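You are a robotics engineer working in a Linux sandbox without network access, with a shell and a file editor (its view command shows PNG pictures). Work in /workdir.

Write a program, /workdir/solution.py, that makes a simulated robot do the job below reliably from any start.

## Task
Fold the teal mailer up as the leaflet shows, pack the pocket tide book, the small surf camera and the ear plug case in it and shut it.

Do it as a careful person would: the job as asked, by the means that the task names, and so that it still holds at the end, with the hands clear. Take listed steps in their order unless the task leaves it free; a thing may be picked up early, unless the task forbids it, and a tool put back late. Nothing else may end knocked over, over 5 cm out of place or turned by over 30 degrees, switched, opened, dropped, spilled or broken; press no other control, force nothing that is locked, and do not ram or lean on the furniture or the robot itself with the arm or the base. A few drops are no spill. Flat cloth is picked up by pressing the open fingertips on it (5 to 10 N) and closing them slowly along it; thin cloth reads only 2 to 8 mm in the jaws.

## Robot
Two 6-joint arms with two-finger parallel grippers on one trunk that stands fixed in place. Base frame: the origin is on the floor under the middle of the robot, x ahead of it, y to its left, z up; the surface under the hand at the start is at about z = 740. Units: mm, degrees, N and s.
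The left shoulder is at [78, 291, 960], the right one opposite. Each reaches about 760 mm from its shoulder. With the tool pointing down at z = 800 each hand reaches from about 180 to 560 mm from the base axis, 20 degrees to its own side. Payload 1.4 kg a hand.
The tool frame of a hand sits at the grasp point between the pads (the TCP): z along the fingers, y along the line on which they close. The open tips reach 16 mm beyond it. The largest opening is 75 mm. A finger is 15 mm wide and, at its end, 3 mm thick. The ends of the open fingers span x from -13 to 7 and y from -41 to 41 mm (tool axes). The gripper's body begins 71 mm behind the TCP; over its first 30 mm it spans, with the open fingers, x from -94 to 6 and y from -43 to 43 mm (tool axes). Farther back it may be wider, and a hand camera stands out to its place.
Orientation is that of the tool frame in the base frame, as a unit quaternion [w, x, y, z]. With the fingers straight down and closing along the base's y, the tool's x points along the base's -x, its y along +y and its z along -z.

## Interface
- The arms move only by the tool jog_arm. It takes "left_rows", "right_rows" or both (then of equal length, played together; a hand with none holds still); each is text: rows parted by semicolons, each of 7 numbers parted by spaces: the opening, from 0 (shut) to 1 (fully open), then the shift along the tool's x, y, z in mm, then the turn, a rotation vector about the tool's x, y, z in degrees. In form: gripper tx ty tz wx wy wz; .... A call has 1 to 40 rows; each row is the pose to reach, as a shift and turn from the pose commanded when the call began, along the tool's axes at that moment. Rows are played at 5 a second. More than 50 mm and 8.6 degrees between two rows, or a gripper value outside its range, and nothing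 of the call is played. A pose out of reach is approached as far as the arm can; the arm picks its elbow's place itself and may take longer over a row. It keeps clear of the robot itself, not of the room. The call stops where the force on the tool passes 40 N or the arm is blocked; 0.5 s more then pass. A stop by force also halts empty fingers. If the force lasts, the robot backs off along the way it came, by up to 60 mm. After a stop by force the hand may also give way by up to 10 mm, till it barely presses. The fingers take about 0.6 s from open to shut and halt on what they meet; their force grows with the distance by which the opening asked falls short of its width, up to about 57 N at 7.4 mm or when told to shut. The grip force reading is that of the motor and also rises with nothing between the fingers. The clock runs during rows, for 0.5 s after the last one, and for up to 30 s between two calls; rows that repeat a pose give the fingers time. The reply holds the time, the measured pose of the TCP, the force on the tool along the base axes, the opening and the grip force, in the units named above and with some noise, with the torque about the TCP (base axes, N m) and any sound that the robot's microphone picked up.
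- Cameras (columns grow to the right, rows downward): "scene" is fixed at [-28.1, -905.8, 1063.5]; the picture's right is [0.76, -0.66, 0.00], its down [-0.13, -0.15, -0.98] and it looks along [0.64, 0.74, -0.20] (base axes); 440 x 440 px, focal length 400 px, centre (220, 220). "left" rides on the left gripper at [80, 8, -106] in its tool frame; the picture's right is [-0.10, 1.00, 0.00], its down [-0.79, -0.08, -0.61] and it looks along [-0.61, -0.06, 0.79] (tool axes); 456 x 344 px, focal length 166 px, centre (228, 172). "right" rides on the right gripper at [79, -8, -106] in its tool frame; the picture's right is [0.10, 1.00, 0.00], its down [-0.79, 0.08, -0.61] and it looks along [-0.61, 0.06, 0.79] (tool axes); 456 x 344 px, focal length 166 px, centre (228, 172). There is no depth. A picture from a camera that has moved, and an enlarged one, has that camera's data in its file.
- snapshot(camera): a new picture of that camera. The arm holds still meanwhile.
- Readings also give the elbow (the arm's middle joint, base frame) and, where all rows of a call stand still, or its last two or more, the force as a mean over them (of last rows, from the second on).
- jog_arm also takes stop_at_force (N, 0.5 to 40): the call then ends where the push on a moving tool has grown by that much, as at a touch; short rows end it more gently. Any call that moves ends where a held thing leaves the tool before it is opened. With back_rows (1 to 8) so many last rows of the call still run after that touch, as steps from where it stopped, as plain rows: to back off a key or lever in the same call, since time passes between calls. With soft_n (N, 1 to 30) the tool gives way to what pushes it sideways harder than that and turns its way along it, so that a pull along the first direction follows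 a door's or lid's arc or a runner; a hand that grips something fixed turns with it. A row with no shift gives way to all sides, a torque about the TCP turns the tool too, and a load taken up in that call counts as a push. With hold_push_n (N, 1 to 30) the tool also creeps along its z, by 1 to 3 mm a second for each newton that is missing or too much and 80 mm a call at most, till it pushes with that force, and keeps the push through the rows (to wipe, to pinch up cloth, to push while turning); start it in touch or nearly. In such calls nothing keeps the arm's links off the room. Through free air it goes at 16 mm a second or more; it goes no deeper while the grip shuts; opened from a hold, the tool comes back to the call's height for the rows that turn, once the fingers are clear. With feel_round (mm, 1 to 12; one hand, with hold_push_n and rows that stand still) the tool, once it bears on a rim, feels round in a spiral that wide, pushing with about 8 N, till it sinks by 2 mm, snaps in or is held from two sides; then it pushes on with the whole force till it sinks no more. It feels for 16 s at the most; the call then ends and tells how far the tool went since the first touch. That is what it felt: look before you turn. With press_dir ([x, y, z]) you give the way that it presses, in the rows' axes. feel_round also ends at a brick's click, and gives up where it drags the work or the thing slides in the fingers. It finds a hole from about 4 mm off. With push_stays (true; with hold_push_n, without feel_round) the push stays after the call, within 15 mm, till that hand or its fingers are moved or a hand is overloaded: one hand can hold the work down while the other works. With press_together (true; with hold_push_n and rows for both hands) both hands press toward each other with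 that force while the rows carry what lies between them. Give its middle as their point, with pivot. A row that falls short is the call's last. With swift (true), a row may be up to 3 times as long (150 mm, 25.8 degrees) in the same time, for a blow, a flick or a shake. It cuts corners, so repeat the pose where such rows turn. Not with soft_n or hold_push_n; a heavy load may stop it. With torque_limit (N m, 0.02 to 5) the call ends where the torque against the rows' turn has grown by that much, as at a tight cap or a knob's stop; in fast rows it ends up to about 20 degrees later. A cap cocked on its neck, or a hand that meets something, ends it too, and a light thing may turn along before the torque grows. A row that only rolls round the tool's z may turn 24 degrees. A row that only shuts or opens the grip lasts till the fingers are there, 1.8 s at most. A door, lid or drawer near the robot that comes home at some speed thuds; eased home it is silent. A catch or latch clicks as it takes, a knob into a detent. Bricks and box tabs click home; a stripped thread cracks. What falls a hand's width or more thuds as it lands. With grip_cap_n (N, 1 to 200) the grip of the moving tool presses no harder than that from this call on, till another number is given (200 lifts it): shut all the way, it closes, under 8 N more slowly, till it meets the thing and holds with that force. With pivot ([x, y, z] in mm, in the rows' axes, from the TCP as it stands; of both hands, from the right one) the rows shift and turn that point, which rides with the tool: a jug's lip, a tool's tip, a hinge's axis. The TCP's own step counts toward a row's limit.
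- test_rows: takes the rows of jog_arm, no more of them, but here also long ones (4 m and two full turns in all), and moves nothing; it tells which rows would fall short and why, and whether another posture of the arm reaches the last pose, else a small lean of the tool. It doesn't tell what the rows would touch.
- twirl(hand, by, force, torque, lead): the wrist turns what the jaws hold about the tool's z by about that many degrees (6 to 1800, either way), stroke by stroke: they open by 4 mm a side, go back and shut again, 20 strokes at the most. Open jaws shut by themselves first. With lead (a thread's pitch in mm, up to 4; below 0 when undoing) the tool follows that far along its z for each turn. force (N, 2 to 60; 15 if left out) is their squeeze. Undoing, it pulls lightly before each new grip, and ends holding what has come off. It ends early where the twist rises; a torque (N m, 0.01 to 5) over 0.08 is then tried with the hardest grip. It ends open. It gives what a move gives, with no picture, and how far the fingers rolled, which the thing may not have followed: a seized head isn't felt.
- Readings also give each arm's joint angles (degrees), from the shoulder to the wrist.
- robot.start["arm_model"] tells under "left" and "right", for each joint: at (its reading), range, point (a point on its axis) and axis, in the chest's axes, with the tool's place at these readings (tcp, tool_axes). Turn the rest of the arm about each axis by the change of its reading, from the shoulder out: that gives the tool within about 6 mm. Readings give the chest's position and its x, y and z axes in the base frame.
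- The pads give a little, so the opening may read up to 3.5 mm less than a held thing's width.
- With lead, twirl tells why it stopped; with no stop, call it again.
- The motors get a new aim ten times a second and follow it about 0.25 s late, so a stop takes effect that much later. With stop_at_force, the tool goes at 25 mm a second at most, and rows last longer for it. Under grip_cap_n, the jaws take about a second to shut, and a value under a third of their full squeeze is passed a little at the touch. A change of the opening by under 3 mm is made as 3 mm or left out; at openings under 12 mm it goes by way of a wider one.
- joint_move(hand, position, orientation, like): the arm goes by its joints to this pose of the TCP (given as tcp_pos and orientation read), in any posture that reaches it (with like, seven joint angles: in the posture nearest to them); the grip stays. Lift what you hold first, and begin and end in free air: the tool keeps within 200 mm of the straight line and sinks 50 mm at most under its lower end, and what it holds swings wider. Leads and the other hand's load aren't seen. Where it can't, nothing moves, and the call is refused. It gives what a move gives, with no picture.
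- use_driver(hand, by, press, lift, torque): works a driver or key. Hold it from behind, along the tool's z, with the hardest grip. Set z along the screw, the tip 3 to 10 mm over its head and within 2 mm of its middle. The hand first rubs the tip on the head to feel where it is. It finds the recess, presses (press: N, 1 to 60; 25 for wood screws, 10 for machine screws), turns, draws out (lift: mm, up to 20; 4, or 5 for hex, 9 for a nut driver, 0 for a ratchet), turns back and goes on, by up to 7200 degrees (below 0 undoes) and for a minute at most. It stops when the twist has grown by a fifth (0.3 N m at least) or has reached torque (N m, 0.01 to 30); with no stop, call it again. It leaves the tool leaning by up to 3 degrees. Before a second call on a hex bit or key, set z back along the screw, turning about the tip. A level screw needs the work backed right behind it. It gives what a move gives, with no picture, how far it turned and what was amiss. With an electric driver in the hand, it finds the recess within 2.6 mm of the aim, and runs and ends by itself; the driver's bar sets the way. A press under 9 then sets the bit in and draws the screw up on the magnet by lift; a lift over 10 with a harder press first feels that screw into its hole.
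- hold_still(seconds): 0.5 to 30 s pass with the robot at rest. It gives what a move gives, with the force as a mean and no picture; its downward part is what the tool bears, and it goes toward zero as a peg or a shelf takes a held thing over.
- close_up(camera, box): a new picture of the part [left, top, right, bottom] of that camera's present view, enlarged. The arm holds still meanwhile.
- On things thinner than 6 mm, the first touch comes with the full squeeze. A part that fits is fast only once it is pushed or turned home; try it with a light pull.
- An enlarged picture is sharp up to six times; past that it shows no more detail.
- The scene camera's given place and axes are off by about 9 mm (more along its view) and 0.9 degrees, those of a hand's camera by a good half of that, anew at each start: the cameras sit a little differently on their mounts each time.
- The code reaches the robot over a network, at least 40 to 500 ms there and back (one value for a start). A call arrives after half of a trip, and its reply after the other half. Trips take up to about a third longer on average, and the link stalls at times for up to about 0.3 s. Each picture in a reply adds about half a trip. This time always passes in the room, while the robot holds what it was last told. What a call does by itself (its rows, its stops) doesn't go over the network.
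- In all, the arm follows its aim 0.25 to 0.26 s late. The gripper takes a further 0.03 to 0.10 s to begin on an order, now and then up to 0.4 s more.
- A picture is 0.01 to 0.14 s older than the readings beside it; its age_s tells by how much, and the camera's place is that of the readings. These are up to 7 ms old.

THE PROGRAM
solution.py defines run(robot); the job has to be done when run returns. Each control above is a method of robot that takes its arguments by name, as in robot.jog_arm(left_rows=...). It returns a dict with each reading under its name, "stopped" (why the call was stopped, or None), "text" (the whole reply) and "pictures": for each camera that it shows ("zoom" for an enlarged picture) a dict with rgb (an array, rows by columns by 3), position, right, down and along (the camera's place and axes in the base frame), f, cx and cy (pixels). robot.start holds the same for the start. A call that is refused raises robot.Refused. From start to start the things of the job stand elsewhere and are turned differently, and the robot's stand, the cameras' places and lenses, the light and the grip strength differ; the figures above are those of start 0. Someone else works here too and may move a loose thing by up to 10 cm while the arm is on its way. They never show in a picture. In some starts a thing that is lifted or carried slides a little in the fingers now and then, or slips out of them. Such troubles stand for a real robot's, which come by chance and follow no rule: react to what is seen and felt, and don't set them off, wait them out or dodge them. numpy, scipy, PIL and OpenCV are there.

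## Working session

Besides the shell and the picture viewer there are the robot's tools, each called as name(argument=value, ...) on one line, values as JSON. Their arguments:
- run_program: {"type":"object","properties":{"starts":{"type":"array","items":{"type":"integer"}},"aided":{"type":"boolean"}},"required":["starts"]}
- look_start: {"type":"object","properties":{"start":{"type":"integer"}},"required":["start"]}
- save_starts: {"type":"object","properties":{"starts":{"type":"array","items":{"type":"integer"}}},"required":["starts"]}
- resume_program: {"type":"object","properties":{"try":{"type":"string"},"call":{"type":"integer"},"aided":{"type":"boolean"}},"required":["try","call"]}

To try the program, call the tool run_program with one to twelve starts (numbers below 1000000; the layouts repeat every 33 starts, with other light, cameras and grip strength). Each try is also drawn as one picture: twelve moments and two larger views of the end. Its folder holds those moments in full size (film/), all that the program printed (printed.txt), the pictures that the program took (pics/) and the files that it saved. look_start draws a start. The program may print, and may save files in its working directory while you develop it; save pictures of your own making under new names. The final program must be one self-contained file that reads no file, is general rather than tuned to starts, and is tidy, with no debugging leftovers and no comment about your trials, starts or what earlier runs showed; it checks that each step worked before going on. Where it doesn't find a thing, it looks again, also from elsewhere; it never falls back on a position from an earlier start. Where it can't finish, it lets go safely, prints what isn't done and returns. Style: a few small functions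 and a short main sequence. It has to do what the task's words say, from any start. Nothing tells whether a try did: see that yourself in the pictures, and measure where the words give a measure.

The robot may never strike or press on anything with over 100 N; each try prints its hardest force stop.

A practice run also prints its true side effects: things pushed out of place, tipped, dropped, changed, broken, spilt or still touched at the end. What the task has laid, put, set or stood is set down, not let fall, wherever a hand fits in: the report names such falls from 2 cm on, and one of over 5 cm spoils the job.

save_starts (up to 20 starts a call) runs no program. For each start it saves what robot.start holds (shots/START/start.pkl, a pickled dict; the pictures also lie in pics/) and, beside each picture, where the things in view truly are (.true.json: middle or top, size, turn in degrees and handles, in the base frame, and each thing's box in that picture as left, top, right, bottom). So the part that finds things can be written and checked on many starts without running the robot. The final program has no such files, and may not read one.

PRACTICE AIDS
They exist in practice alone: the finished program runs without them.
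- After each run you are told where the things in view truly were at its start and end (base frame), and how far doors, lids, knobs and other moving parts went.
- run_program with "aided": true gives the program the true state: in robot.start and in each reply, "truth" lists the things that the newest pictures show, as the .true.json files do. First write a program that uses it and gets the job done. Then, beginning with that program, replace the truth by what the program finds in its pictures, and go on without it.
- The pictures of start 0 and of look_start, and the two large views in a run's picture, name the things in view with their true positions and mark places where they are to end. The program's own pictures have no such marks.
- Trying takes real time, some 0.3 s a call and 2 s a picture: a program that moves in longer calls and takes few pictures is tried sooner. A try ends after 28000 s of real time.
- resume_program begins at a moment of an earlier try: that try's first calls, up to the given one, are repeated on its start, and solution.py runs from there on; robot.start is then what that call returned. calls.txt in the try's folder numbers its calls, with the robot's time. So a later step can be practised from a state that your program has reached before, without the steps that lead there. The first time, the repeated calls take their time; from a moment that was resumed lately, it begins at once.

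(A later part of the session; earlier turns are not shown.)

```bash
cd /workdir/dev; cat fold.py slide.py
```

```text
# ---------------------------------------------------------------- folding

class Station:
    """A frame under the middle of the mailer's floor, with its axes about those of the robot."""

    def __init__(self, mailer):
        self.frame = mailer.frame @ pose(turn(-90 * round(mailer["yaw"] / 90) * Z))

    def hand(self, arm, at, lean=0, pitch=0, roll=0, yaw=0):
        return self.frame @ pose(turn(yaw * Z) @ slanted(arm.side, lean, pitch, roll), at)

    def way(self, direction):
        return self.frame[:3, :3] @ direction

    def shifted(self, by):
        other = copy.copy(self)
        other.frame = self.frame @ pose(p=by)
        return other


def raised(T, height):
    return pose(p=height * Z) @ T


def ray(side, angle):
    """The direction of a flap that lay out to this side and is folded up by the angle."""
    return vec(0, side * np.cos(np.radians(angle)), np.sin(np.radians(angle)))


def press(arm, T, force, opening=0):
    """Come down on the board or the table, gently, and push on it."""
    arm.move((raised(T, 10), opening), rest=0)
    play({arm: arm.plan([(T, opening, -2 * Z)], 18) + arm.plan([(T, opening, force * Z), (T, opening, force)], 40)})
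    note('  touch', arm.name, force[2], '%.1f' % (apply(arm.at, [(x, y * (opening / 2 + 2), 0) for x in (-5, 4.5) for y in (1, -1)])[:, 2].min() - TABLE))


def touch(arm, T, force, opening=0, above=60):
    arm.jump(raised(T, above))
    press(arm, T, force, opening)


def lift(arm, height=70):
    arm.move(raised(arm.aim, 10), raised(arm.aim, height), speed=100, rest=0)


def get_under(arm, station, x, edge, opening=30):
    """Push the outer finger against a flat flap's edge, and twist its corner in under it."""
    arm.bearing, push = vec(0, arm.side * opening / 2, 0), station.way(-7.5 * arm.side * Y)

    def pad(y, z, lean=12, pitch=-4, yaw=-6):
        return station.hand(arm, (x, arm.side * y, z), lean, pitch, 0, arm.side * yaw) @ pose(p=-arm.bearing)

    touch(arm, pad(edge + 9, 1), -5 * Z, opening, 40)
    felt = apply(arm.at, arm.bearing)[2] - TABLE
    arm.move((pad(edge, felt - 4), opening, push - 3 * Z), speed=30)
    arm.move(*[(pad(edge, felt - 2, *slant), opening, push + 2 * Z) for slant in ((), (22, 27, 0), (45, 28, 15))], speed=55)
    arm.move((pad(edge - 15, felt + 6, 48, 10, 5), opening, Z), speed=60)


def sweep(arm, station, x, crease, path, opening=0, lean=50, speed=80):
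    """Take the outer finger's end along (angle, radius, force) about a crease."""
    arm.bearing = vec(0, arm.side * opening / 2, 0)
    arm.move(*[(station.hand(arm, (x, arm.side * crease, BOARD / 2) + radius * ray(arm.side, angle), lean) @ pose(p=-arm.bearing),
                opening, station.way(force * ray(arm.side, angle + 90))) for angle, radius, force in path], speed=speed)


def backed(T, distance):
    return T @ pose(p=-distance * Z)


def hold_floor(arm, station, force=14):
    """Press on the floor between the standing walls."""
    T = station.hand(arm, (-10, arm.side * 12, 4), 16, 25)
    arm.jump(station.hand(arm, (-70, arm.side * 190, 150), 22, 25))
    arm.move((raised(T, 100), 0), (raised(T, 40), 0), speed=160, rest=0)
    press(arm, T, -force * Z)


def break_front(arm, holder, station):
    """Hold the front wall down and lift the rest of the blank, so that the wall then stands off the table."""
    touch(holder, station.hand(holder, (0, -72, 4), 58), vec(0, 1, -15))
    get_under(arm, station, 0, 279)
    sweep(arm, station, 0, -54, [(a, 313, 1) for a in range(8, 57, 4)], 30, speed=100)
    arm.wait(2)
    sweep(arm, station, 0, -54, [(a, 313, 0) for a in (48, 40, 32, 24)], 30, speed=100)
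    lift(holder)
    sweep(arm, station, 0, -54, [(16, 313, 0), (8, 315, 0), (4, 322, 0), (4, 360, 0)], 30)
    lift(arm)
    park(holder)


def fold_back(arm, holder, station, angle):
    """Raise the lid and with it the back wall, and bend that far enough past square that it stays up."""
    touch(holder, station.hand(holder, (0, -25, 4), 58), vec(0, 1, -15))
    if angle < 12:
        get_under(arm, station, 0, 279)
        sweep(arm, station, 0, 54, [(a, 205, 1.5) for a in range(10, 51, 5)], 30)
        sweep(arm, station, 0, 54, [(35, 207, 0), (20, 210, 0), (12, 250, 0)], 30)
    else:
        arm.jump(station.hand(arm, (0, 310, 90), 50))
    sweep(arm, station, 0, 54, [(12, 250, 0), (12, 250, 0), (10, 200, 0)])
    sweep(arm, station, 0, 54, [(a, 200, 1.5) for a in range(20, 81, 10)] + [(80, 150, 2), (80, 100, 3), (85, 55, 4)]
          + [(a, 52, 5) for a in range(95, 166, 10)])
    arm.wait(10)
    sweep(arm, station, 0, 54, [(a, 52, 0) for a in (150, 120, 90, 60)] + [(45, 150, 0)])
    lift(holder)
    park(arm)


def fold_front(arm, holder, station, depth):
    """Raise the front wall in the same way, while the other hand reaches over the lid to hold the floor."""
    over = [station.hand(holder, (-110, 170, 255), 0, 25), station.hand(holder, (-110, -10, 255), 0, 25),
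            station.hand(holder, (-90, -10, 120), 0, 22), station.hand(holder, (-45, 9, 64), 0, 22)]
    holder.jump(over[0])
    holder.move((over[1], 0), *over[2:], speed=160)
    press(holder, station.hand(holder, (-45, 15, 4), 3, 22), vec(0, -2.5, -13))
    arm.jump(station.hand(arm, (30, -170, 70), 50))
    sweep(arm, station, 30, 54, [(6, 100, 0), (5, 80, 0)])
    sweep(arm, station, 30, 54, [(7, 60, 0), (12, 52, 1)], speed=30)
    sweep(arm, station, 30, 54, [(a, 50, 4) for a in range(20, 101, 10)])
    sweep(arm, station, 30, 54, [(a, a / 5 + 30, 5) for a in (110, 120, 130, 140)], 0, 60, 35)
    down = station.way(vec(0, 2, -6))
    arm.move((arm.aim, 0, down))        # from here on the push itself holds the mailer down
    holder.move(raised(holder.aim, 10), *over[:1:-1], speed=80)
    arm.move((pose(p=station.way(vec(0, 7, -depth))) @ arm.aim, 0, down), speed=20)
    arm.wait(10)
    sweep(arm, station, 30, 54, [(a, 56, 0) for a in (140, 120, 90, 60)] + [(45, 120, 0)], 0, 60)
    park(arm)
    holder.move(*over[1::-1], speed=160)


def set_mailer(arm, mailer, goal):
    """Take the front wall between the jaws, set it upright and bring the mailer to the goal."""
    held = pose(turn((90 - 90 * arm.side) * Z) @ slanted(arm.side, 0, 10), (-25 * arm.side, -55, 38))
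    grip = mailer.frame @ held
    arm.jump(raised(grip, 215) @ pose(turn(-12 * Y)))
    arm.move((raised(grip, 60), 50), speed=160, rest=0)
    arm.move((grip, 50), speed=80)
    arm.move((grip, 0), rest=3)
    arm.move(*[between(mailer.frame, goal, share) @ held for share in np.linspace(0, 1, 10)], rest=3)
    arm.move((arm.at, 30), rest=2)
    arm.move(raised(arm.aim, 70), pose(slanted(arm.side, 20, 20), apply(goal, (-150 * arm.side, -90, 170))), rest=0)


def fold_ear(arm, station, end, peak):
    """Push an ear of the front (end -1) or back (end 1) wall in, far enough past square that it stays."""
    def at(angle, force):
        c, s = np.cos(np.radians(angle)), np.sin(np.radians(angle))
        along, push = vec(-end * s, arm.side * c, 0), vec(-end * c, -arm.side * s, 0)
        late = np.clip((angle - 95) / 60, 0, 1)
        slant = (60 - 10 * late, 10, 0, 45 * late * arm.side) if end > 0 else (60, np.clip(angle / 6, 0, 14))
        root = vec(end * 54, arm.side * 87.4, np.interp(angle, (0, 90, 150), (21, 30, 24)))
        radius = np.interp(angle, (0, 80, 120), (29, 32 - 2.5 * end, 35))
        return station.hand(arm, root + radius * along - 5 * push, *slant), 0, station.way(force * push)

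    arm.bearing = np.zeros(3)
    start = station.hand(arm, (96 if end > 0 else -86, arm.side * 118, 24), 60, 14 if end > 0 else 0)
    arm.jump(raised(backed(start, 70), 30))
    arm.move((backed(start, 50), 0), start, rest=0)
    arm.move(*[at(angle, 1.5) for angle in range(-10, 91, 20)], speed=55)
    if np.linalg.norm((arm.at - arm.aim)[:3, 3]) < 11:      # else the finger is caught, and would overturn the wall
        arm.move(*[at(angle, 2) for angle in np.linspace(100, peak, 6)], speed=80)
        arm.wait(8)
        arm.move(at(140, 0), at(115, 0), speed=110, rest=0)
    arm.move(at(90, 0), at(65, 0), backed(at(65, 0)[0], 60), speed=110, rest=0)


def release_floor(arm, station):
    lift(arm, 100)
    arm.move(station.hand(arm, (-70, arm.side * 190, 150), 22, 25), speed=200, rest=0)


def erect(arm, station, end, low=False):
    """Push the front (end -1) or back (end 1) wall upright from outside; low, the hand passes under the lid's wing."""
    def at(x):
        if low:
            return station.hand(arm, (x, arm.side * 78, 32), 69, (x - 58) * 0.43)
        return station.hand(arm, (end * x, arm.side * 76, 45), 63, 18 * (end < 0))

    start = at(92 + 4 * end)
    arm.jump(raised(backed(start, 90), 20))
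    arm.move((backed(start, 70), 0), start, rest=0)
    arm.move((at(56), 0, station.way((2 if low else 1.5) * -end * X)), speed=50, rest=15)
    arm.move(start, backed(start, 90), rest=0)


def raise_side(arm, station):
    """Fold an outer side wall up against the ears."""
    get_under(arm, station, 0, 222.5)
    sweep(arm, station, 0, 90.7, [(a, 118, 1.5) for a in range(15, 91, 5)], 30, 54)
    sweep(arm, station, 0, 90.7, [(a, 120, 0) for a in (70, 50, 35)] + [(25, 130, 0), (20, 175, 0)], 30, 54, 120)


def roll_wall(arm, station):
    """Push a raised side wall upright and fold its inner half over till it points into the box."""
    side = arm.side

    def pushing(centre, radius, angle, force, lean, pitch=25, opening=0, x=-8):
        at = vec(x, side * centre[0], centre[1]) + radius * ray(side, angle)
        T = station.hand(arm, at, lean, pitch) @ pose(p=side * opening / 2 * Y)
        return T, opening, station.way(force * ray(side, angle + 90))

    arm.bearing = np.zeros(3)
    arm.jump(pushing((90.7, 1.4), 190, 25, 0, 50, 10)[0])
    arm.move(pushing((90.7, 1.4), 170, 18, 0, 50, 8), pushing((90.7, 1.4), 110, 20, 0, 50, 8), rest=0)
    arm.move(*[pushing((90.7, 1.4), 110, a, 1.5, 50, min(a / 2.5, 25)) for a in range(30, 91, 10)], speed=80)
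    arm.bearing = vec(0, side * 15, 0)
    arm.move(*[pushing((90.7, 64.5), 46, a, 2.5, 50 - (a - 90) / 3, 25 + (a - 90) / 3, min(a - 80, 66), -8 + 0.6 * (a - 90))
               for a in range(100, 151, 10)], speed=60)
    arm.move(*[pushing((88, 66), 44, a, 3, 22, 45, 66, 28) for a in range(160, 181, 10)], speed=60)


def lock_wall(arm, station):
    """Close the jaws round a side wall, and press on its top with the palm till the tabs click into the floor."""
    def jaws(inner, opening, z, force, lean=0):
        T = station.hand(arm, (30, arm.side * inner, z), lean, 45) @ pose(p=arm.side * opening / 2 * Y)
        return T, opening, -force * Z

    arm.move(jaws(44, 62, 60, 3, 10), jaws(45, 54, 52, 3), speed=40)
    arm.move(jaws(47, 50, 40, 3), jaws(54, 42, 32, 3), speed=30)
    arm.move(jaws(63, 32, 28, 2), jaws(72, 21, 26, 1), speed=20)
    arm.bearing, clicks = vec(4, 0, -80), arm.clicks
    arm.move(jaws(87.4, 0, 23, 0), speed=20, rest=5, grip_cap_n=200)
    station = station.shifted(0.7 * station.way(Y) @ (arm.at - arm.aim)[:3, 3] * Y)
    for tries in range(5):
        arm.move(jaws(75, 18, 24, 1), speed=20, rest=3, grip_cap_n=200)
        for end in ((-1, 1), (1, -1))[tries % 2] if tries > 1 and arm.side < 0 else ():      # an ear is in the way where its wall leans out
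            erect(arm.other, station.shifted(8 * X), end)
        arm.move(jaws(87.4, 0, 22, 0), speed=20, rest=5, grip_cap_n=200)
        if not 5 < arm.width < 15:
            raise Trouble("the wall is not between the jaws")
        arm.move(jaws(87.4, 0, 22, 0), rest=2, grip_cap_n=7)
        arm.move(jaws(87.4, 0, 15, 8), jaws(87.4, 0, 14, 23), speed=18, rest=4, may_stop=True)
        arm.move(jaws(87.4, 0, 16, 2), speed=40)
        if arm.clicks >= clicks + (2 if tries < 2 else 1):
            arm.move((arm.at, 30), rest=3, grip_cap_n=200)
            arm.bearing = np.zeros(3)
            lift(arm, 80)
            return True
# ---------------------------------------------------------------- sliding the flat blank

# pairs of opposite inner corners, each with its way out, and the sense of turning that the pair drives best
NOTCHES = [((136, -56), (1, -1), (-136, 56), (-1, 1), 1), ((136, 56), (1, 1), (-136, -56), (-1, -1), -1),
           ((78, 218), (1, 0.4), (-136, -56), (-1, -1), -1), ((-78, 218), (-1, 0.4), (136, -56), (1, -1), 1)]


def upright(arm, point):
    """The most upright pose in which the fingers' ends reach a point, if possible with a well bent elbow, or None."""
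    away = np.degrees(np.arctan2(point[1] - 300 * arm.side, point[0] - 60))
    for elbow, pitch in [(55, pitch) for pitch in sorted(range(-20, 31, 2), key=abs)] + [(45, 32), (45, 36), (36, 40)]:
        T = pose(turn(0.7 * away * Z) @ slanted(arm.side, 0, pitch), point)
        if arm.reaches(T, elbow) and arm.reaches(raised(T, 45)):
            return T


def squeezing(arms, place, corners, edge, gap=5):
    """Both hands' poses in two opposite corners of the blank, if they can be there."""
    poses = [upright(arm, apply(on_table(*place), (*(corner + gap * vec(*out)), 1.5))) for arm, (corner, out) in zip(arms, corners)]
    if poses[0] is None or poses[1] is None or min(T[0, 3] for T in poses) < edge + 15:
        return None
    apart = poses[0][:3, 3] - poses[1][:3, 3]
    return poses if apart[1] > 0.3 * abs(apart[0]) else None


def room(place):
    """How far the flat blank stays from the robot's axis."""
    return np.linalg.norm(apply(on_table(*place), RIM)[:, :2], axis=1).min()


def stroke(arms, start, goal, edge):
    """The pair of corners and the blank's places with which it gets nearest to the goal in one go."""
    best = (0, None, None)
    change = vec(goal[0] - start[0], goal[1] - start[1], wrap(goal[2] - start[2]))
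    for a, a_out, b, b_out, sense in NOTCHES:
        most = 180 if sense * change[2] > 0 else 50
        for corners in (((a, a_out), (b, b_out)), ((b, b_out), (a, a_out))):
            if squeezing(arms, start, corners, edge, 13) is None:
                continue
            places = [start]
            for part in (change * (1, 1, 0), np.clip(change[2], -most, most) * Z):
                count = int(np.linalg.norm(part * (1, 1, 2.5)) / 12) + 1
                for _ in range(count):
                    place = places[-1] + part / count
                    if squeezing(arms, place, corners, edge) is None or room(place) < min(room(start), 112):
                        break
                    places.append(place)
            gain = np.linalg.norm((places[-1] - start) * (1, 1, 2.5))
            if gain > best[0] + 10:
                best = (gain, corners, places)
    return best[1:]


def slide(arms, corners, places, edge):
    """Cage the blank between two fingertips in its corners and take it along."""
    for arm, T in zip(arms, squeezing(arms, places[0], corners, edge, 13)):
        touch(arm, T, -3 * Z, above=45)
    rows = {arm: [] for arm in arms}
    for index, place in enumerate(places[:1] + places[1:]):
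        poses = squeezing(arms, place, corners, edge)
        for arm, T, other in zip(arms, poses, poses[::-1]):
            drag = 2 * unit(T[:3, 3] - arm.aim[:3, 3] + 1e-3 * X) * (1, 1, 0)
            rows[arm] += arm.plan([(T, 0, drag + unit(other[:3, 3] - T[:3, 3]) - 3 * Z)], 55 if index else 30)
        count = max(len(part) for part in rows.values())
        rows = {arm: part + part[-1:] * (count - len(part)) for arm, part in rows.items()}
    play(rows, rest=2)
    away = squeezing(arms, places[-1], corners, edge - 20, 13) or poses
    play({arm: arm.plan([raised(T, 3)], 40) + arm.plan([raised(T, 45)], 100) for arm, T in zip(arms, away)})
```

```bash
cd /workdir/dev; cat items.py lid.py
```

```text
# ---------------------------------------------------------------- the things to pack

SIZES = {"book": (80, 52, 16), "case": (46, 46, 18), "camera": (55, 37, 21)}
# width in the jaws, the hand's pitch and lean, and where it goes down in the mailer and is slid to
PACKING = {"book": (52, 32, 10, (2, -34), (5, -40)),
           "case": (46, 42, 0, (16, 30), (30, 30)),
           "camera": (58, 19, -5, (-24, 28), (-18.5, 28))}


def has_colour(name, rgb, wood):
    """Which pixels have a thing's colour, judged beside that of the table."""
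    red, green, blue = np.moveaxis(np.nan_to_num(rgb / wood, nan=1), -1, 0)
    if name == "book":
        return (green < 0.62 * red) & (red > 0.25)
    if name == "case":
        return (blue < 0.55 * green) & (green > 0.7 * red) & (red > 0.3)
    return (red < 0.43) & (green < 0.54) & (green < 1.7 * red + 0.02)


def spot(name, views, edge, wood, barred=()):
    """Roughly where a thing lies, outside of the barred circles (x, y, radius), or None."""
    step = 3
    colour = table_map(views, lambda rgb: has_colour(name, rgb, wood) * 1.0, TABLE + 12, step)
    bare = table_map(views, lambda rgb: (is_wood(rgb, wood) | (tealness(rgb) > 0.1)) * 1.0, TABLE, step)
    radius = np.hypot(*np.mgrid[-24:25, -24:25]) * step
    disc, ring = [cv2.filter2D(layer, -1, (mask / mask.sum()).astype(np.float32))
                  for layer, mask in ((colour, radius < 22), (bare, (radius > 52) & (radius < 70)))]
    x, y = np.meshgrid(100 + step * np.arange(len(disc)), step * np.arange(disc.shape[1]) - 700, indexing="ij")
    score = disc * np.clip((ring - 0.45) / 0.2, 0, 1) * (x > edge) * (y > -620) * np.interp(np.hypot(x - 60, np.abs(y) - 300), (600, 720, 721), (1, 0.2, 0))
    for circle in barred:
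        score *= np.hypot(x - circle[0], y - circle[1]) > circle[2]
    note('  spot', name, '%.2f' % score.max())
    return vec(x.flat[score.argmax()], y.flat[score.argmax()]) if score.max() > 0.1 else None


def locate(name, view, near, wood, floor=TABLE):
    """A thing's place (x, y, yaw) by the outline of its colour near a point, or None."""
    length, width, height = SIZES[name]
    mask = cv2.morphologyEx(has_colour(name, view.rgb, wood).astype(np.uint8), cv2.MORPH_OPEN, np.ones((2, 2)))
    count, labels, stats, middles = cv2.connectedComponentsWithStats(cv2.morphologyEx(mask, cv2.MORPH_CLOSE, np.ones((9, 9))))
    fits = []
    for index in np.argsort(-stats[1:, 4])[:4] + 1:
        middle = view.on_plane(middles[index], floor + height)
        if np.linalg.norm(middle[:2] - near[:2]) > 130:
            continue
        around = np.radians(np.arange(0, 360, 12))
        ways = np.c_[np.cos(around), np.sin(around)]
        shape = ways * 23 if name == "case" else vec(*box(-length / 2, length / 2, -width / 2, width / 2))
        corners = [(*corner, z) for corner in shape for z in (floor - TABLE, floor - TABLE + height)]
        found = (np.argwhere(labels == index)[:, ::-1] @ ways.T).max(0) + 0.5
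        scale = np.linalg.norm(view.at[:3, 3] - middle) / view.f
        for yaw in (0, 45, 90, 135):
            fit = least_squares(lambda place: ((view.pixels(apply(on_table(*place), corners)) @ ways.T).max(0) - found) * scale,
                                (*middle[:2], yaw), loss="soft_l1", max_nfev=25)
            fits.append((np.abs(fit.fun).mean(), *fit.x))
    note("  located", name, vec(*min(fits)) if fits else None)
    return vec(*min(fits)[1:]) if fits and min(fits)[0] < 3.2 else None


def gripping(arm, point, yaw, pitch, lean=0):
    """The pose with the pads' middle a little above a point."""
    return pose(turn(yaw * Z) @ slanted(arm.side, lean, pitch), point + 9 * Z) @ pose(p=(1, 0, 5))


def grasp(arm, name, place, packing=False):
    """A pose from which the jaws close on a thing, and the thing's width in them; for packing, as it must be held then."""
    x, y, yaw = place
    away = np.degrees(np.arctan2(y - 300 * arm.side, x - 60))
    holds = {"book": [(yaw + by, 52) for by in (0, 180)], "case": [(away + by, 46) for by in (0, 45, -45, 90, -90)],
             "camera": [(yaw + by, 58 if by % 180 else 40) for by in ((90, 270) if packing else (0, 90, 180, 270))]}[name]
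    holds.sort(key=lambda hold: abs(wrap(hold[0] - away)))
    for skew, lean in [(0, 0)] + ([] if packing else [(skew, lean) for skew in (0, 12, -12, 24, -24) for lean in (0, 8, -8)]):
        for pitch in [PACKING[name][1]] if packing else (0, 10, -10, 20, -20, 30, 38, 45):
            for yaw, width in holds:
                T = gripping(arm, vec(x, y, TABLE + abs(lean) / 3), yaw + skew, pitch, lean)
                if arm.reaches(T) and arm.reaches(raised(T, 35)):
                    return T, width
    return None, 0


def hover(arm, place):
    """Look down on a place from nearby."""
    away = np.degrees(np.arctan2(place[1] - 300 * arm.side, place[0] - 60))
    arm.jump(backed(arm.within(gripping(arm, vec(*place[:2], TABLE + 30), away, 0)), 60))
    return look(arm, (114, 20, 342, 192))


def take(arm, name, T, width):
    arm.jump(raised(backed(T, 40), 30), 0.5)
    arm.move((raised(backed(T, 10), 14), 75), speed=80, rest=0)
    arm.move(T, speed=18, rest=2)
    clear = raised(T, max(arm.at[2, 3] - T[2, 3], 0) + 2)      # of the table, should the fingers have met it
    arm.move(clear, speed=18)
    arm.move(*[(clear, opening) for opening in np.arange(67, width - 12, -8)], (clear, 0), rest=3)
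    if abs(arm.width - width) > 7:
        raise Trouble(f"the {name} was not between the jaws")
    arm.taken_at = T
    arm.move(raised(T, 16), speed=40, rest=0)


def set_down(arm, T):
    arm.move(raised(T, 5), speed=60, rest=0)
    arm.move(T, speed=18)
    arm.taken_at = None
    arm.move((T, 75), rest=3)
    lift(arm)


def put_back(arm):
    arm.move(raised(arm.at, TABLE + 100 - arm.at[2, 3]), raised(arm.taken_at, 80), speed=80)
    set_down(arm, arm.taken_at)


def lies_in(name, arm, station, wood):
    """Look down into the mailer; tell whether a thing's colour shows there."""
    length, width, height = SIZES[name]
    arm.jump(station.hand(arm, (-60, arm.side * 20, 215), 0, 10, 60), 0.5)
    arm.move((station.hand(arm, (-10, -arm.side * 22, 150), 0, 8, 90), 0), rest=5)
    view = look(arm, UPPER)
    arm.move(station.hand(arm, (-70, arm.side * 20, 215), 0, 10, 60), rest=0)
    park(arm)
    inside = np.stack(np.meshgrid(range(-44, 47, 2), range(-76, 77, 2), [BOARD + height]), -1)[:, :, 0]
    rgb = view.colours(view.pixels(apply(station.frame, inside)))
    mask = has_colour(name, rgb, wood) & (rgb[..., 1] < 1.2 * rgb[..., 0]) & (rgb[..., 0] > 8)
    share = 4 * cv2.morphologyEx(mask.astype(np.uint8), cv2.MORPH_OPEN, np.ones((3, 3))).sum() / (length * width)
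    note('  share', name, '%.2f' % share, 'v%d' % view.n)
    return share > 0.25


def stow(arm, station, name):
    """Carry the held thing into the mailer and set it down at its place."""
    width, pitch, lean, first, last = PACKING[name]

    def at(place, z):
        return station.frame @ gripping(arm, vec(*place, BOARD + z + width / 2 * np.sin(np.radians(abs(lean)))), 0, pitch, arm.side * lean)

    arm.move(raised(arm.aim, 22), speed=60, rest=0)
    arm.move(at((-40, arm.side * 190), 30), at((-30, arm.side * 170), 80), at(first, 80), speed=150)
    arm.move(at(first, 8), speed=60, rest=0)
    arm.move(at(last, 6), at(last, 0), speed=18)
    arm.taken_at = None
    arm.move((at(last, 0), width + 8), rest=3)
    arm.move(at(last, 30), speed=50, rest=0)
    arm.move(at(first, 85), at((-50, arm.side * 170), 110), speed=150, rest=0)


# ---------------------------------------------------------------- the lid

HINGE = vec(54.8, 0, 64.4)      # of the lid, in a station's frame


def forward_by(angle):
    """The direction of a flap that stood upright and is folded toward the front by the angle."""
    return turn(-angle * Y) @ Z


def hold_wall(arm, station, force=12):
    """Grip the side wall near its front end and press the mailer down by it."""
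    T = station.hand(arm, (-28, arm.side * 87.4, 39), 0, 53)
    arm.jump(raised(T, 70))
    arm.move((raised(T, 45), 34), rest=0)
    arm.move((T, 34), (T, 0), speed=60, rest=3)
    arm.move((T, 0, -force * Z), speed=30)


def release_wall(arm):
    arm.move(raised(arm.aim, 0), speed=40, rest=0)
    arm.move((arm.aim, 34), rest=2)
    lift(arm)


def fold_tuck(arm, station, start, peak):
    """Take the tuck flap from the side and turn it as far as the wrist rolls; the outer finger then bends it on."""
    def at(angle, opening=0, gap=0, force=0 * Z, out=0):
        crease = station.frame @ pose(turn(-angle * Y), HINGE + 104.7 * Z)
        behind = turn(max(angle - 106, 0) * Y)
        place = vec(0, arm.side * (52 + out), 42 + max(angle - 106, 0) / 8) - gap / 2 * behind @ X
        return crease @ pose(behind @ slanted(arm.side, 91 - out / 7, 0, 90), place), opening + gap, station.way(force)

    arm.jump(at(start, out=130)[0])
    arm.move(at(start, 40, out=110), at(start, 40), rest=0)
    arm.move(at(start), rest=3)
    arm.move(*[at(angle, force=1.5 * X) for angle in np.linspace(start + 10, 106, 9)], speed=100)
    arm.follow(*[at(angle, 0, 22, 3 * forward_by(205)) for angle in np.linspace(110, peak, 4)], limit=2)
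    arm.wait(8)
    arm.move(at(125, 0, 22), at(106, 0, 22), at(90, 30), at(78, 36), at(78, 36, out=110), speed=100, rest=0)


def fold_wing(arm, station, peak):
    def at(angle, force):
        c, s = np.cos(np.radians(angle)), np.sin(np.radians(angle))
        along, push = vec(-s, arm.side * c, 0), vec(-c, -arm.side * s, 0)
        late = np.clip((angle - 85) / 60, 0, 1)
        slant = (62 - 4 * late, 4 + 6 * late, 0, 45 * late * arm.side)
        root = vec(HINGE[0] - 1.5 * force * c, arm.side * 79.6, 116 - angle / 20)
        radius = np.interp(angle, (10, 40, 75, 110), (40, 45, 45, 40))
        return station.hand(arm, root + radius * along - 5 * push, *slant), 0, station.way(force * (push + 0.3 * max(c, 0) * Z))

    start = station.hand(arm, (HINGE[0] + 30, arm.side * 120, 116), 62, 4)
    arm.jump(raised(backed(start, 70), 10))
    arm.move((backed(start, 50), 0), start, at(-5, 0), rest=0)
    arm.follow(*[at(angle, 3) for angle in (10, 30, 48, 64, 80, *np.linspace(100, peak, 4))], speed=80, limit=5, pushes=3)
    arm.wait(8)
    arm.move(*[at(angle, 0) for angle in (140, 115, 90, 65)], backed(at(65, 0)[0], 60), speed=110, rest=0)


def press_lid(arm, station, *way):
    """Take the fingers' ends along (angle of the lid, push) on the lid's outer face."""
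    arm.move(*[(station.hand(arm, HINGE + 78 * forward_by(lid) + 2 * forward_by(lid - 90) + 45 * arm.side * Y, 50), 0,
                station.way(push * forward_by(lid + 90))) for lid, push in way], speed=45)


def lead_tuck(arm, station, lid, tuck):
    """Pinch lid and tuck flap together and lead the flap in behind the front wall, while the other hand steadies the mailer."""
    def pinching(lid, tuck, pitch, clear, force):
        front = HINGE + 104.7 * forward_by(lid) + 43 * forward_by(lid + tuck) + 2 * forward_by(lid + tuck - 90) + 15 * arm.side * Y
        out, across = forward_by(lid - 90), forward_by(pitch - 90)
        opening = min((clear + 1.5 - (front - HINGE) @ out) / (across @ out), 72)
        return station.frame @ pose(turn(-pitch * Y) @ slanted(arm.side, 20, 0, 90), front + opening / 2 * across), opening, station.way(force)

    def carry(*angles):
        for angle in angles:
            arm.move(pinching(angle, 116, angle - 15, 0, 2.9 * forward_by(angle + 90) - (2 - angle / 50) * forward_by(angle)), speed=50)

    other, upright = arm.other, lid < 25
    on_wall = station.hand(other, (-25, other.side * 80, 71), 68)
    if upright:
        touch(other, on_wall, -8 * Z, above=40)
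    first, opening, _ = pinching(lid, min(tuck, 88) - 15, max(lid - 35, 8), 20, 0 * Z)
    arm.jump(raised(first, 30))
    arm.move((raised(first, 25), opening), first, rest=0)
    lid = min(lid, 40)
    arm.move(*[pinching(lid, angle, max(lid - behind, pitch), clear, force * forward_by(192)) for angle, behind, pitch, clear, force in (
        (85, 35, 4, 10, 0.5), (98, 28, 0, 4, 1.5), (110, 22, -4, 1, 2), (116, 17, -8, 0, 2))], speed=50)
    if upright:
        carry(*np.linspace(lid + 10, 37, 3))
        other.move(raised(on_wall, 10), backed(raised(on_wall, 25), 60), speed=80, rest=0)
    carry(49, 61)
    other.jump(station.hand(other, (20, 150 * other.side, 175), 50), 0.5)
    press_lid(other, station, (40, 0), (50, 0), (60, 3), (67, 3.5))
    arm.move((backed(arm.at, 6), arm.opening + 8), speed=40, rest=2)
    arm.move(raised(backed(arm.aim, 15), 5), raised(backed(arm.aim, 70), 20), speed=60)


def shut_lid(arm, station, lid, tuck):
    """Press the lid home, once its flap is in; tell whether it went all the way down."""
    if lid < 60:
        lead_tuck(arm.other, station, lid, tuck)
    else:
        arm.jump(station.hand(arm, (20, 150 * arm.side, 175), 50), 0.5)
        press_lid(arm, station, (40, 0), (50, 0), (62, 1))
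    press_lid(arm, station, (78, 4), (91, 5), (91, 9))
    arm.wait(20)
    home = arm.at[2, 3] < TABLE + 74
    lift(arm)
    return home
```

```bash
cd /workdir/dev; cat main.py aid.py
```

```text
# ---------------------------------------------------------------- the job

class Job:
    """The arms and what is known of the things on the table."""

    def __init__(self, robot):
        self.robot, self.arms = robot, both_arms(robot)
        self.mailer, self.edge, self.wood, self.places, self.views = None, None, None, dict.fromkeys(SIZES), []
        self.coming, self.height, self.from_side, self.tries = {}, 0, False, 0

    def expect(self, angles, height=0, from_side=False):
        """Note which creases the step at hand changes, to what, and how to look at them; give the frame to work in."""
        self.coming, self.height, self.from_side = angles, height, from_side
        return Station(self.mailer)

    def enough(self, angle):
        """The angle that a fold must have; a little less will do after two tries."""
        return angle - 5 * (self.tries > 1)

    def see(self):
        """Look at the mailer with both hands' cameras, and measure its place and the creases at hand."""
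        views = self.views = []
        for arm in self.arms:
            park(arm.other)
            arm.jump(viewpoint(arm, self.mailer, self.height))
            views.append(look(arm, UPPER if self.coming or self.mailer["back"] > 45 else WHOLE))
            if self.from_side:
                arm.jump(raised(side_point(arm, self.mailer), 80), 0.5)
                arm.move(side_point(arm, self.mailer), rest=5)
                views.append(look(arm, UPPER))
                arm.move(raised(arm.aim, 80), rest=0)
        park(self.arms[1])
        self.mailer = compare(self, views, fit_mailer(views, self.mailer, self.coming))
        return self.mailer

    def withdraw(self):
        """Set down what is carried, let go and bring both hands clear, whatever stops a single move."""
        for arm in 2 * sorted(self.arms, key=lambda arm: (arm.taken_at is not None, -arm.at[2, 2])):
            self.attempt(arm.relax)
            for _ in range(4):
                if arm.taken_at is not None and arm.width > 30:
                    self.attempt(put_back, arm)
            arm.taken_at = None
            if arm.at[2, 3] < TABLE + 225:
                opening = min(arm.width + 14, 75) if arm.width > 1.5 else 0
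                self.attempt(arm.move, (arm.at, opening), rest=3, grip_cap_n=200)
                for back, up in ((12, 0), (28, 40), (20, 60)):
                    self.attempt(arm.move, (raised(backed(arm.at, back), up), opening), speed=60, rest=0)
            self.attempt(park, arm)

    def attempt(self, action, *details, **options):
        """What an action gives, or None where it ran into trouble."""
        try:
            return action(*details, **options)
        except Exception as trouble:
            note("TROUBLE", getattr(action, "__name__", ""), trouble if isinstance(trouble, (Trouble, self.robot.Refused)) else __import__("traceback").format_exc()[-600:])

    def achieve(self, what, step, *details):
        """Repeat a step, from a safe state, till it tells that it worked."""
        self.coming, self.height, self.from_side = {}, 0, False
        for self.tries in range(5):
            worked = self.attempt(step, self, *details)
            if worked:
                return note("OK", what, "t%.0f" % _LAST["t"])
            note("AGAIN", what)
            if worked is None:
                self.withdraw()
                if self.mailer:
                    self.attempt(self.see)
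        raise Trouble(what)


def look_round(job):
    job.mailer, views = survey(job.arms)
    job.wood = wood_colour(views)
    job.edge = table_edge(views, job.wood)
    job.places = {name: spot(name, views, job.edge, job.wood) for name in SIZES}
    surveyed(job)
    return True


def find(job, name, packing=False):
    """The arm for a thing, and its grasp as seen from just above it (None where it cannot be had so)."""
    place, job.places[name], empty = job.places[name], None, []
    mailer = vec(job.mailer["x"], job.mailer["y"], 175 if job.mailer["back"] > 45 else 0)       # the hand would hit it
    for _ in range(8):
        if place is None or np.linalg.norm(place[:2] - mailer[:2]) < mailer[2]:
            place = spot(name, [view for arm in job.arms for view in overview(arm)], job.edge, job.wood, [mailer] + empty)
            if place is None:
                empty = []
                continue
        arm = job.arms[0 if place[1] > 40 else 1]
        park(arm.other)
        if arm.width < 70:
            arm.move((arm.aim, 75), rest=3)
        view = job.attempt(hover, arm, place)
        before, place = place, view and locate(name, view, place, job.wood)
        if place is None:
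            empty.append((*before[:2], 40))
        elif np.linalg.norm(place[:2] - before[:2]) < 25:
            item_truth(job, name, place)
            job.places[name] = place
            return arm, *grasp(arm, name, place, packing)
    raise Trouble(f"the {name} was not found")


def waiting_place(job, arm, name):
    """A free place at the side, from which the thing can be packed later."""
    others = [place[:2] for other, place in job.places.items() if other != name and place is not None]
    x = max(job.edge + 90, 345)
    for place in [(x + ahead, aside) for aside in ((560, 650) if arm.side > 0 else (-340, -420)) for ahead in (0, 100)]:
        if all(np.linalg.norm(vec(*place) - other) > 92 for other in others):
            return vec(*place, 90 if name == "camera" else 0)
    raise Trouble(f"there is no room for the {name}")


def set_aside(job, name, anyway=False):
    """Take a thing out of the space that folding needs."""
    if not anyway and job.places[name] is not None and not -315 < job.places[name][1] < 535:
        return True
    arm, T, width = find(job, name)
    if T is None:
        raise Trouble(f"the {name} is out of reach")
    goal, place = waiting_place(job, arm, name), job.places[name]
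    hand = np.degrees(np.arctan2(T[1, 1], T[0, 1])) - 90
    job.places[name] = None
    take(arm, name, T, width)
    down = on_table(*goal[:2], (90 if width == 40 else 0) - hand) @ inv(on_table(*place[:2], 0)) @ T
    arm.move(raised(T, 30), raised(down, 30), speed=150)
    set_down(arm, down)
    job.places[name] = goal
    park(arm)
    return True


def bring_blank(job):
    """Slide the flat blank, stroke by stroke, to where it is folded, lid to the left."""
    ahead = max(job.edge - 248, 0)
    goal, turning = vec(400 + ahead, 80 - 0.6 * ahead, 0), vec(405 + ahead, 135 - ahead, 0)
    for _ in range(6):
        mailer = job.see()
        place = vec(mailer["x"], mailer["y"], wrap(mailer["yaw"]))
        if np.all(np.abs(place - goal) < (18, 25, 8)):
            return True
        corners, places = stroke(job.arms, place, goal if abs(place[2]) < 30 else turning, job.edge)
        if corners is None:
            return np.all(np.abs(place - goal) < (40, 70, 20))
        note("stroke", place, places[-1])
        slide(job.arms, corners, places, job.edge)
        job.mailer = Mailer(*places[-1])
    return False


def loosen_front(job):
    if job.mailer["front"] < 11:
        break_front(*job.arms, job.expect({"front": 18}))
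    return job.see()["front"] >= 11


def raise_back(job):
    if job.mailer["back"] < 78:
        fold_back(*job.arms, job.expect({"back": 86}), job.mailer["back"])
        job.mailer = job.mailer.but({("back ear", 1): -15, ("back ear", -1): -15})
    return job.see()["back"] >= 78


def raise_front(job):
    if job.mailer["front"] < job.enough(80):
        fold_front(*job.arms[::-1], job.expect({"front": 86, "back": 84}), 13 + 3 * job.tries)
    return job.see()["front"] >= job.enough(80)


def face_front(job):
    """See to it that the mailer stands in its working place, with its front wall toward the robot."""
    goal = Mailer(max(job.edge + 112, 432), 104, -90)

    def in_place():
        ahead, aside = (job.mailer.frame - goal.frame)[:2, 3]
        return -20 < ahead < 45 and abs(aside) < 30 and abs(wrap(job.mailer["yaw"] + 90)) < 7

    if not in_place():
        job.expect({})
        set_mailer(job.arms[0], job.mailer, goal.frame)
        job.mailer = job.mailer.but({name: goal[name] for name in ("x", "y", "yaw")})
        job.see()
    return in_place()


def facing(job, step, *details):
    return face_front(job) and step(job, *details)


def fold_ears(job, arm):
    """Fold the two ears on the arm's side in, and set the walls upright again."""
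    ears = [("front ear", -arm.side), ("back ear", -arm.side)]
    station = job.expect({**dict.fromkeys(ears, 90), "front": 84, "back": 88}, from_side=True)
    hold_floor(arm.other, station)
    for end, ear in zip((-1, 1), ears):
        if job.mailer[ear] < job.enough(87):
            fold_ear(arm, station, end, 155 + 4 * end + 3 * job.tries)
    erect(arm, station, 1, low=True)
    erect(arm, station, -1)
    park(arm)
    release_floor(arm.other, station)
    mailer = job.see()
    return min(mailer[ear] for ear in ears) >= job.enough(87) and min(mailer["front"], mailer["back"]) >= job.enough(80)


def raise_outer(job, arm):
    """Fold a side wall up; where that has tipped the back wall over, set that upright again."""
    outer = ("outer", -arm.side)
    station = job.expect({outer: 33, "back": 87})
    is_up = job.mailer[outer] >= 20
    arm = job.arms[0] if is_up else arm
    hold_floor(arm.other, station)
    if is_up:
        erect(arm, station.shifted(2 * X), 1)
    else:
        raise_side(arm, station)
    park(arm)
    release_floor(arm.other, station)
    mailer = job.see()
    return mailer[outer] >= 20 and mailer["back"] >= job.enough(83)


def roll_inner(job, arm):
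    """Fold a side wall's inner half down over the ears, till its tabs hold it."""
    wall = [(part, -arm.side) for part in ("outer", "top", "inner")]
    station = job.expect({**dict.fromkeys(wall, 90), "back": 89})
    if job.mailer[wall[0]] < 84:
        hold_floor(arm.other, station)
        roll_wall(arm, station)
        release_floor(arm.other, station)
        if not job.attempt(lock_wall, arm, station):
            hold_floor(arm.other, station)      # a loose wall clings to the jaws
            arm.move((arm.at, 75), rest=3, grip_cap_n=200)
            raise Trouble("the tabs did not click")
        job.mailer = job.mailer.but({"front": 89})
        if job.see()[wall[0]] < 84:
            return False
    job.mailer = job.mailer.but(dict.fromkeys(wall + [(ear, -arm.side) for ear in ("front ear", "back ear")], 90))
    return True


def pack(job, name):
    if not (job.tries and lies_in(name, job.arms[0], Station(job.mailer), job.wood)):
        arm, T, width = find(job, name, packing=True)
        if T is None:
            set_aside(job, name, anyway=True)
            return False
        job.places[name] = None
        take(arm, name, T, width)
        stow(arm, Station(job.mailer), name)
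    found = lies_in(name, job.arms[0], Station(job.see()), job.wood)
    for each in SIZES if name == "camera" else (): item_truth(job, each, None)
    return found


def bend_tuck(job):
    station = job.expect({"lid": 0, "tuck": 78}, 130)
    if job.mailer["tuck"] < job.enough(66):
        hold_wall(job.arms[0], station)
        fold_tuck(job.arms[1], station, job.mailer["tuck"], 130)
        park(job.arms[1])
        release_wall(job.arms[0])
    return job.see()["tuck"] >= job.enough(66)


def bend_wing(job, arm):
    wing = ("wing", -arm.side)
    station = job.expect({"lid": 0, "tuck": job.mailer["tuck"], wing: 95}, 130)
    if job.mailer[wing] < job.enough(86):
        hold_wall(arm.other, station)
        fold_wing(arm, station, 156 + 5 * (job.mailer[wing] > 70))
        park(arm)
        release_wall(arm.other)
    return job.see()[wing] >= job.enough(86)


def shut(job):
    """Shut the lid, and see that it stays down once the hands have left it."""
    home = shut_lid(job.arms[1], job.expect({"lid": 90, "tuck": 90}, from_side=True), job.mailer["lid"], job.mailer["tuck"])
    mailer = job.see()
    ajar, down = (cover(job.views, mailer.but({"lid": lid, "tuck": 180 - lid})) for lid in (82, 90))
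    return home and mailer["lid"] > 86 and ajar < down + 200


def steps(job):
    left, right = job.arms
    yield "finding the mailer", look_round
    for name in sorted(SIZES, key=lambda name: 0 if job.places[name] is None else -abs(job.places[name][1])):
        yield f"setting the {name} aside", set_aside, name
    yield "placing the blank", bring_blank
    yield "loosening the front wall", loosen_front
    yield "raising the back wall", raise_back
    yield "raising the front wall", raise_front
    yield "turning the mailer", face_front
    for what, step, arms in (("ears", fold_ears, (left, right)), ("outer wall", raise_outer, (left, right)), ("inner wall", roll_inner, (right, left))):
        for arm in arms:
            yield f"folding the {arm.name} {what}", facing, step, arm
    for name in SIZES:
        yield f"packing the {name}", facing, pack, name
    yield "folding the tuck flap", facing, bend_tuck
    for arm in (right, left):
        yield f"folding the lid's {arm.name} wing", facing, bend_wing, arm
    yield "shutting the lid", shut


def run(robot):
    job = Job(robot)
    try:
        for step in staged(job, steps(job)):
            job.achieve(*step)
    except Trouble as trouble:
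        job.withdraw()
        print(f"Not done: {trouble}, and the steps after it.")
import builtins, pickle
np.set_printoptions(precision=1, suppress=True, linewidth=200)
_LOG = open('log.txt', 'w')
_LAST = {'calls': 0}
def note(*a, **k):
    builtins.print(*a, **k, file=_LOG); _LOG.flush()
def truth(r):
    t = r.get('truth', [])
    t = t['things'] if isinstance(t, dict) else t
    _LAST.setdefault('things', {}).update({x['name']: x for x in t})
    return {x['name'].replace('teal mailer ', '').replace('teal ', ''): x for x in t}
NAMES = {'front wall': 'front', 'back wall': 'back', 'lid': 'lid', 'tuck flap': 'tuck'}
for _w, _s in (('right', 1), ('left', -1)):
    for _a, _b in (('front ear', 'front ear'), ('back ear', 'back ear'), ('lid wing', 'wing'), ('outer wall', 'outer'), ('wall top', 'top'), ('inner wall', 'inner')):
        NAMES[_w + ' ' + _a] = (_b, _s)
def short(n): return n[:2] if isinstance(n, str) else ('R' if n[1] > 0 else 'L') + ''.join(w[0] for w in n[0].split())
def true_state(r):
    T = truth(r); s = _LAST.setdefault('state', {}); s.update({NAMES[n]: t['now'] for n, t in T.items() if n in NAMES})
    if 'mailer' in T: s.update(x=T['mailer']['centre'][0], y=T['mailer']['centre'][1], yaw=T['mailer']['yaw'])
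    return s
def watch(reply, arms):
    _LAST['reply'] = reply; _LAST['t'] = reply['time_s']
    if not _LAST.get('on'): return
    s = _LAST.get('dot', '') + 't%.0f' % reply['time_s']
    for a in arms:
        s += ' %s%s e%s F%s w%.0f' % (a.name[0], a.at[:3, 3].round(1), (a.at - a.aim)[:3, 3].round(1), np.round(reply[a.name + '_wrist_force']), a.width) + ('(%.1f g%.0f)' % (a.width, reply[a.name + '_gripper_force']) if 4 < a.width < 12 else '')
    if len(arms) == 1 and np.linalg.norm(arms[0].other.force) > 5: s += ' H%s' % np.round(reply[arms[0].other.name + '_wrist_force'])
    T = truth(reply)
    if 'mailer' in T:
        m = T['mailer']; now = vec(*m['centre'][:2], m['yaw'], m['tilt'])
        if np.abs(now - _LAST.get('m', 0)).max() > 1.5: _LAST['m'] = now; s += ' M(%.0f %.0f %.0f t%d)' % tuple(now)
    seen = _LAST.setdefault('seen', {})
    for n in NAMES:
        if n in T and abs(T[n]['now'] - seen.get(n, 0)) > 1.5:
            seen[n] = T[n]['now']; s += ' %s%.0f' % (short(NAMES[n]), seen[n])
    for l in reply['text'].split('\n'):
        if not l.startswith(('left_', 'right_', 'time', 'chest', 'truth', 'stops so far')) and 'joints allow' not in l and l.strip(): s += ' |' + l[:400]
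    note(s)
def refresh(robot):
    r = _LAST['reply'] = robot.snapshot(camera='scene'); _LAST['on'] = True
    return r
def save_state(arms, mailer):
    pickle.dump(([(a.errors, a.lens) for a in arms], mailer.state), open('state.pkl', 'wb'))

def boot(robot, path):
    arms = both_arms(robot)
    cal, state = pickle.load(open(path, 'rb'))[:2]
    for a, (e, l) in zip(arms, cal):
        a.errors, a.lens = e, l; a.aim = a.at
    _LAST['on'] = True
    return arms, Mailer(0, 0, 0).but(state)


def gauge(robot, mailer):
    t = true_state(refresh(robot))
    return mailer.frame @ inv(on_table(t['x'], t['y'], t['yaw']))
def aided(G, robot=None):
    t = true_state(refresh(robot) if robot else _LAST['reply'])
    M = G @ on_table(t['x'], t['y'], t['yaw'])
    return Mailer(0, 0, 0).but({**t, 'x': M[0, 3], 'y': M[1, 3], 'yaw': yaw_of(M)})
def boot18(robot):
    arms, m0 = boot(robot, '/workdir/runs/014_start18/state.pkl')
    G = m0.frame @ inv(on_table(433, 79, 175))
    return arms, G, aided(G, robot)
ITEM_NAMES = {'book': 'pocket tide book', 'camera': 'small surf camera', 'case': 'ear plug case'}
def true_item(G, robot, name):
    truth(refresh(robot)); t = _LAST['things'][ITEM_NAMES[name]]
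    M = G @ on_table(*t['centre'][:2], t['yaw'])
    return vec(M[0, 3], M[1, 3], yaw_of(M))


def guarded(f):
    def run(robot):
        try: f(robot)
        except Exception as e:
            import traceback
            note(traceback.format_exc()[-700:]); builtins.print('ERR', repr(e)[:200])
        pickle.dump(list(_LAST.get('things', {}).values()), open('things.pkl', 'wb'))
    return run


def quiet(f, *a, **k):
    before = dict(_LAST.get('seen', {})); note('.>', f.__name__); _LAST['dot'] = '.'
    try: return f(*a, **k)
    finally:
        _LAST['dot'] = ''
        note(f.__name__, 't%.0f' % _LAST['reply']['time_s'], _LAST.get('m'), ' '.join('%s%.0f' % (short(NAMES[n]), v) for n, v in _LAST.get('seen', {}).items() if abs(v - before.get(n, 0)) > 1.5))
def aim_camera(arm, eye, target, up=Z):
    along = unit(target - eye); right = unit(np.cross(along, up)) ; right = -right
    return pose(np.array([right, np.cross(along, right), along]).T, eye) @ inv(arm.lens)
def zoom(arm, point, half=40):
    v = look(arm); u = v.pixels(point)
    arm.robot.close_up(camera=arm.name, box=[int(u[0] - half), int(u[1] - half * .75), int(u[0] + half), int(u[1] + half * .75)])
def angles(robot, *names, tag='', cams=('scene',)):
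    s = {}
    for cam in cams:
        T = truth(robot.snapshot(camera=cam)); s.update({short(NAMES[n]): T[n]['now'] for n in NAMES if n in T})
    note(tag, ' '.join('%s%.1f' % (n, v) for n, v in s.items() if n in names))



CONFIG = dict(truth=False, resume=None, until=None)
_VIEWS = []
def keep(view, reply):
    _LAST['reply'] = reply; true_state(reply)
    view.n = len(_VIEWS); cv2.imwrite('v%03d.png' % view.n, (np.nan_to_num(view.rgb)[..., ::-1].clip(1, 255) * ~np.isnan(view.rgb)).astype(np.uint8))
    _VIEWS.append(dict(at=view.at, f=view.f, centre=view.centre, arm=view.arm.name, q=view.q))
def true_mailer():
    t = _LAST['state']; M = _LAST['G'] @ on_table(t['x'], t['y'], t['yaw'])
    return Mailer(0, 0, 0).but({**t, 'x': M[0, 3], 'y': M[1, 3], 'yaw': yaw_of(M)})
def record(**k):
    _LAST.setdefault('records', []).append(k); pickle.dump((_VIEWS, _LAST['records']), open('data.pkl', 'wb'))
def surveyed(job):
    t = _LAST.get('state')
    if t and 'x' in t: _LAST['G'] = job.mailer.frame @ inv(on_table(t['x'], t['y'], t['yaw']))
    _LAST['on'] = True; _LAST['dot'] = '.'
    note('edge', job.edge, 'wood', job.wood, 'spots', *[None if p is None else p - (apply(_LAST['G'], _LAST['things'][ITEM_NAMES[n]]['centre'])[:2] if 'G' in _LAST and ITEM_NAMES[n] in _LAST['things'] else 0) for n, p in job.places.items()])
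def compare(job, views, fit):
    guess, creases = job.mailer.but(job.coming), list(job.coming)
    t = true_mailer() if 'G' in _LAST else None
    record(kind='mailer', views=[v.n for v in views], told=[v.arm.camera(v.q) for v in views], guess=guess.state, before=job.mailer.state, coming=job.coming, creases=creases, fit=fit.state, true=t and t.state)
    if t is None:
        note(' see (%.0f %.0f %.0f)' % (fit['x'], fit['y'], fit['yaw']), *['%s%.0f' % (short(n), fit[n]) for n in creases]); return fit
    note(' see (%.0f %.0f %.0f) err(%.0f %.0f %.0f)' % (t['x'], t['y'], t['yaw'], fit['x'] - t['x'], fit['y'] - t['y'], wrap(fit['yaw'] - t['yaw'])), *['%s%.0f/%.0f' % (short(n), t[n], fit[n]) for n in creases])
    return t if CONFIG['truth'] else fit
def item_truth(job, name, place):
    t = _LAST['things'].get(ITEM_NAMES[name])
    if not t or 'G' not in _LAST: return
    p = apply(_LAST['G'], t['centre']); yaw = t['yaw'] + yaw_of(_LAST['G'])
    if place is None: return note('  in box', apply(inv(Station(true_mailer()).frame), p), t['yaw'], t['tilt'])
    record(kind='item', name=name, views=[len(_VIEWS) - 1], true=vec(*p[:2], yaw), fit=place, wood=job.wood)
    note('  err', place[:2] - p[:2], '%.0f' % (wrap(2 * (place[2] - yaw)) / 2))
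def staged(job, steps):
    """skips to a saved stage on resume, saves the state before each stage, ends early"""
    start = 0
    if CONFIG['resume']:
        d, start = CONFIG['resume']; st = pickle.load(open('/workdir/runs/%s/stage%02d.pkl' % (d, start), 'rb'))
        start += int(d[:3]) < 81 and start > 5
        for a, c in zip(job.arms, st['cal']): a.errors, a.lens, a.stated = c; a.aim = a.at
        job.mailer, job.edge, job.wood, job.places = Mailer(0, 0, 0).but(st['mailer']), st['edge'], st['wood'], st['places']
        _LAST.update(st['last']); _LAST['reply'] = job.robot.start
    for k, step in enumerate(steps):
        if k < start: continue
        if CONFIG['until'] and step[0].startswith(CONFIG['until']): return
        if k:
            pickle.dump(dict(cal=[(a.errors, a.lens, a.stated) for a in job.arms], mailer=job.mailer.state, edge=job.edge, wood=job.wood, places=job.places,
                             last={n: v for n, v in _LAST.items() if n not in ('reply', 'records')}), open('stage%02d.pkl' % k, 'wb'))
            note('.stage', k, _LAST['reply'].get('time_s', _LAST['t'] + 0.35))
        yield step
```

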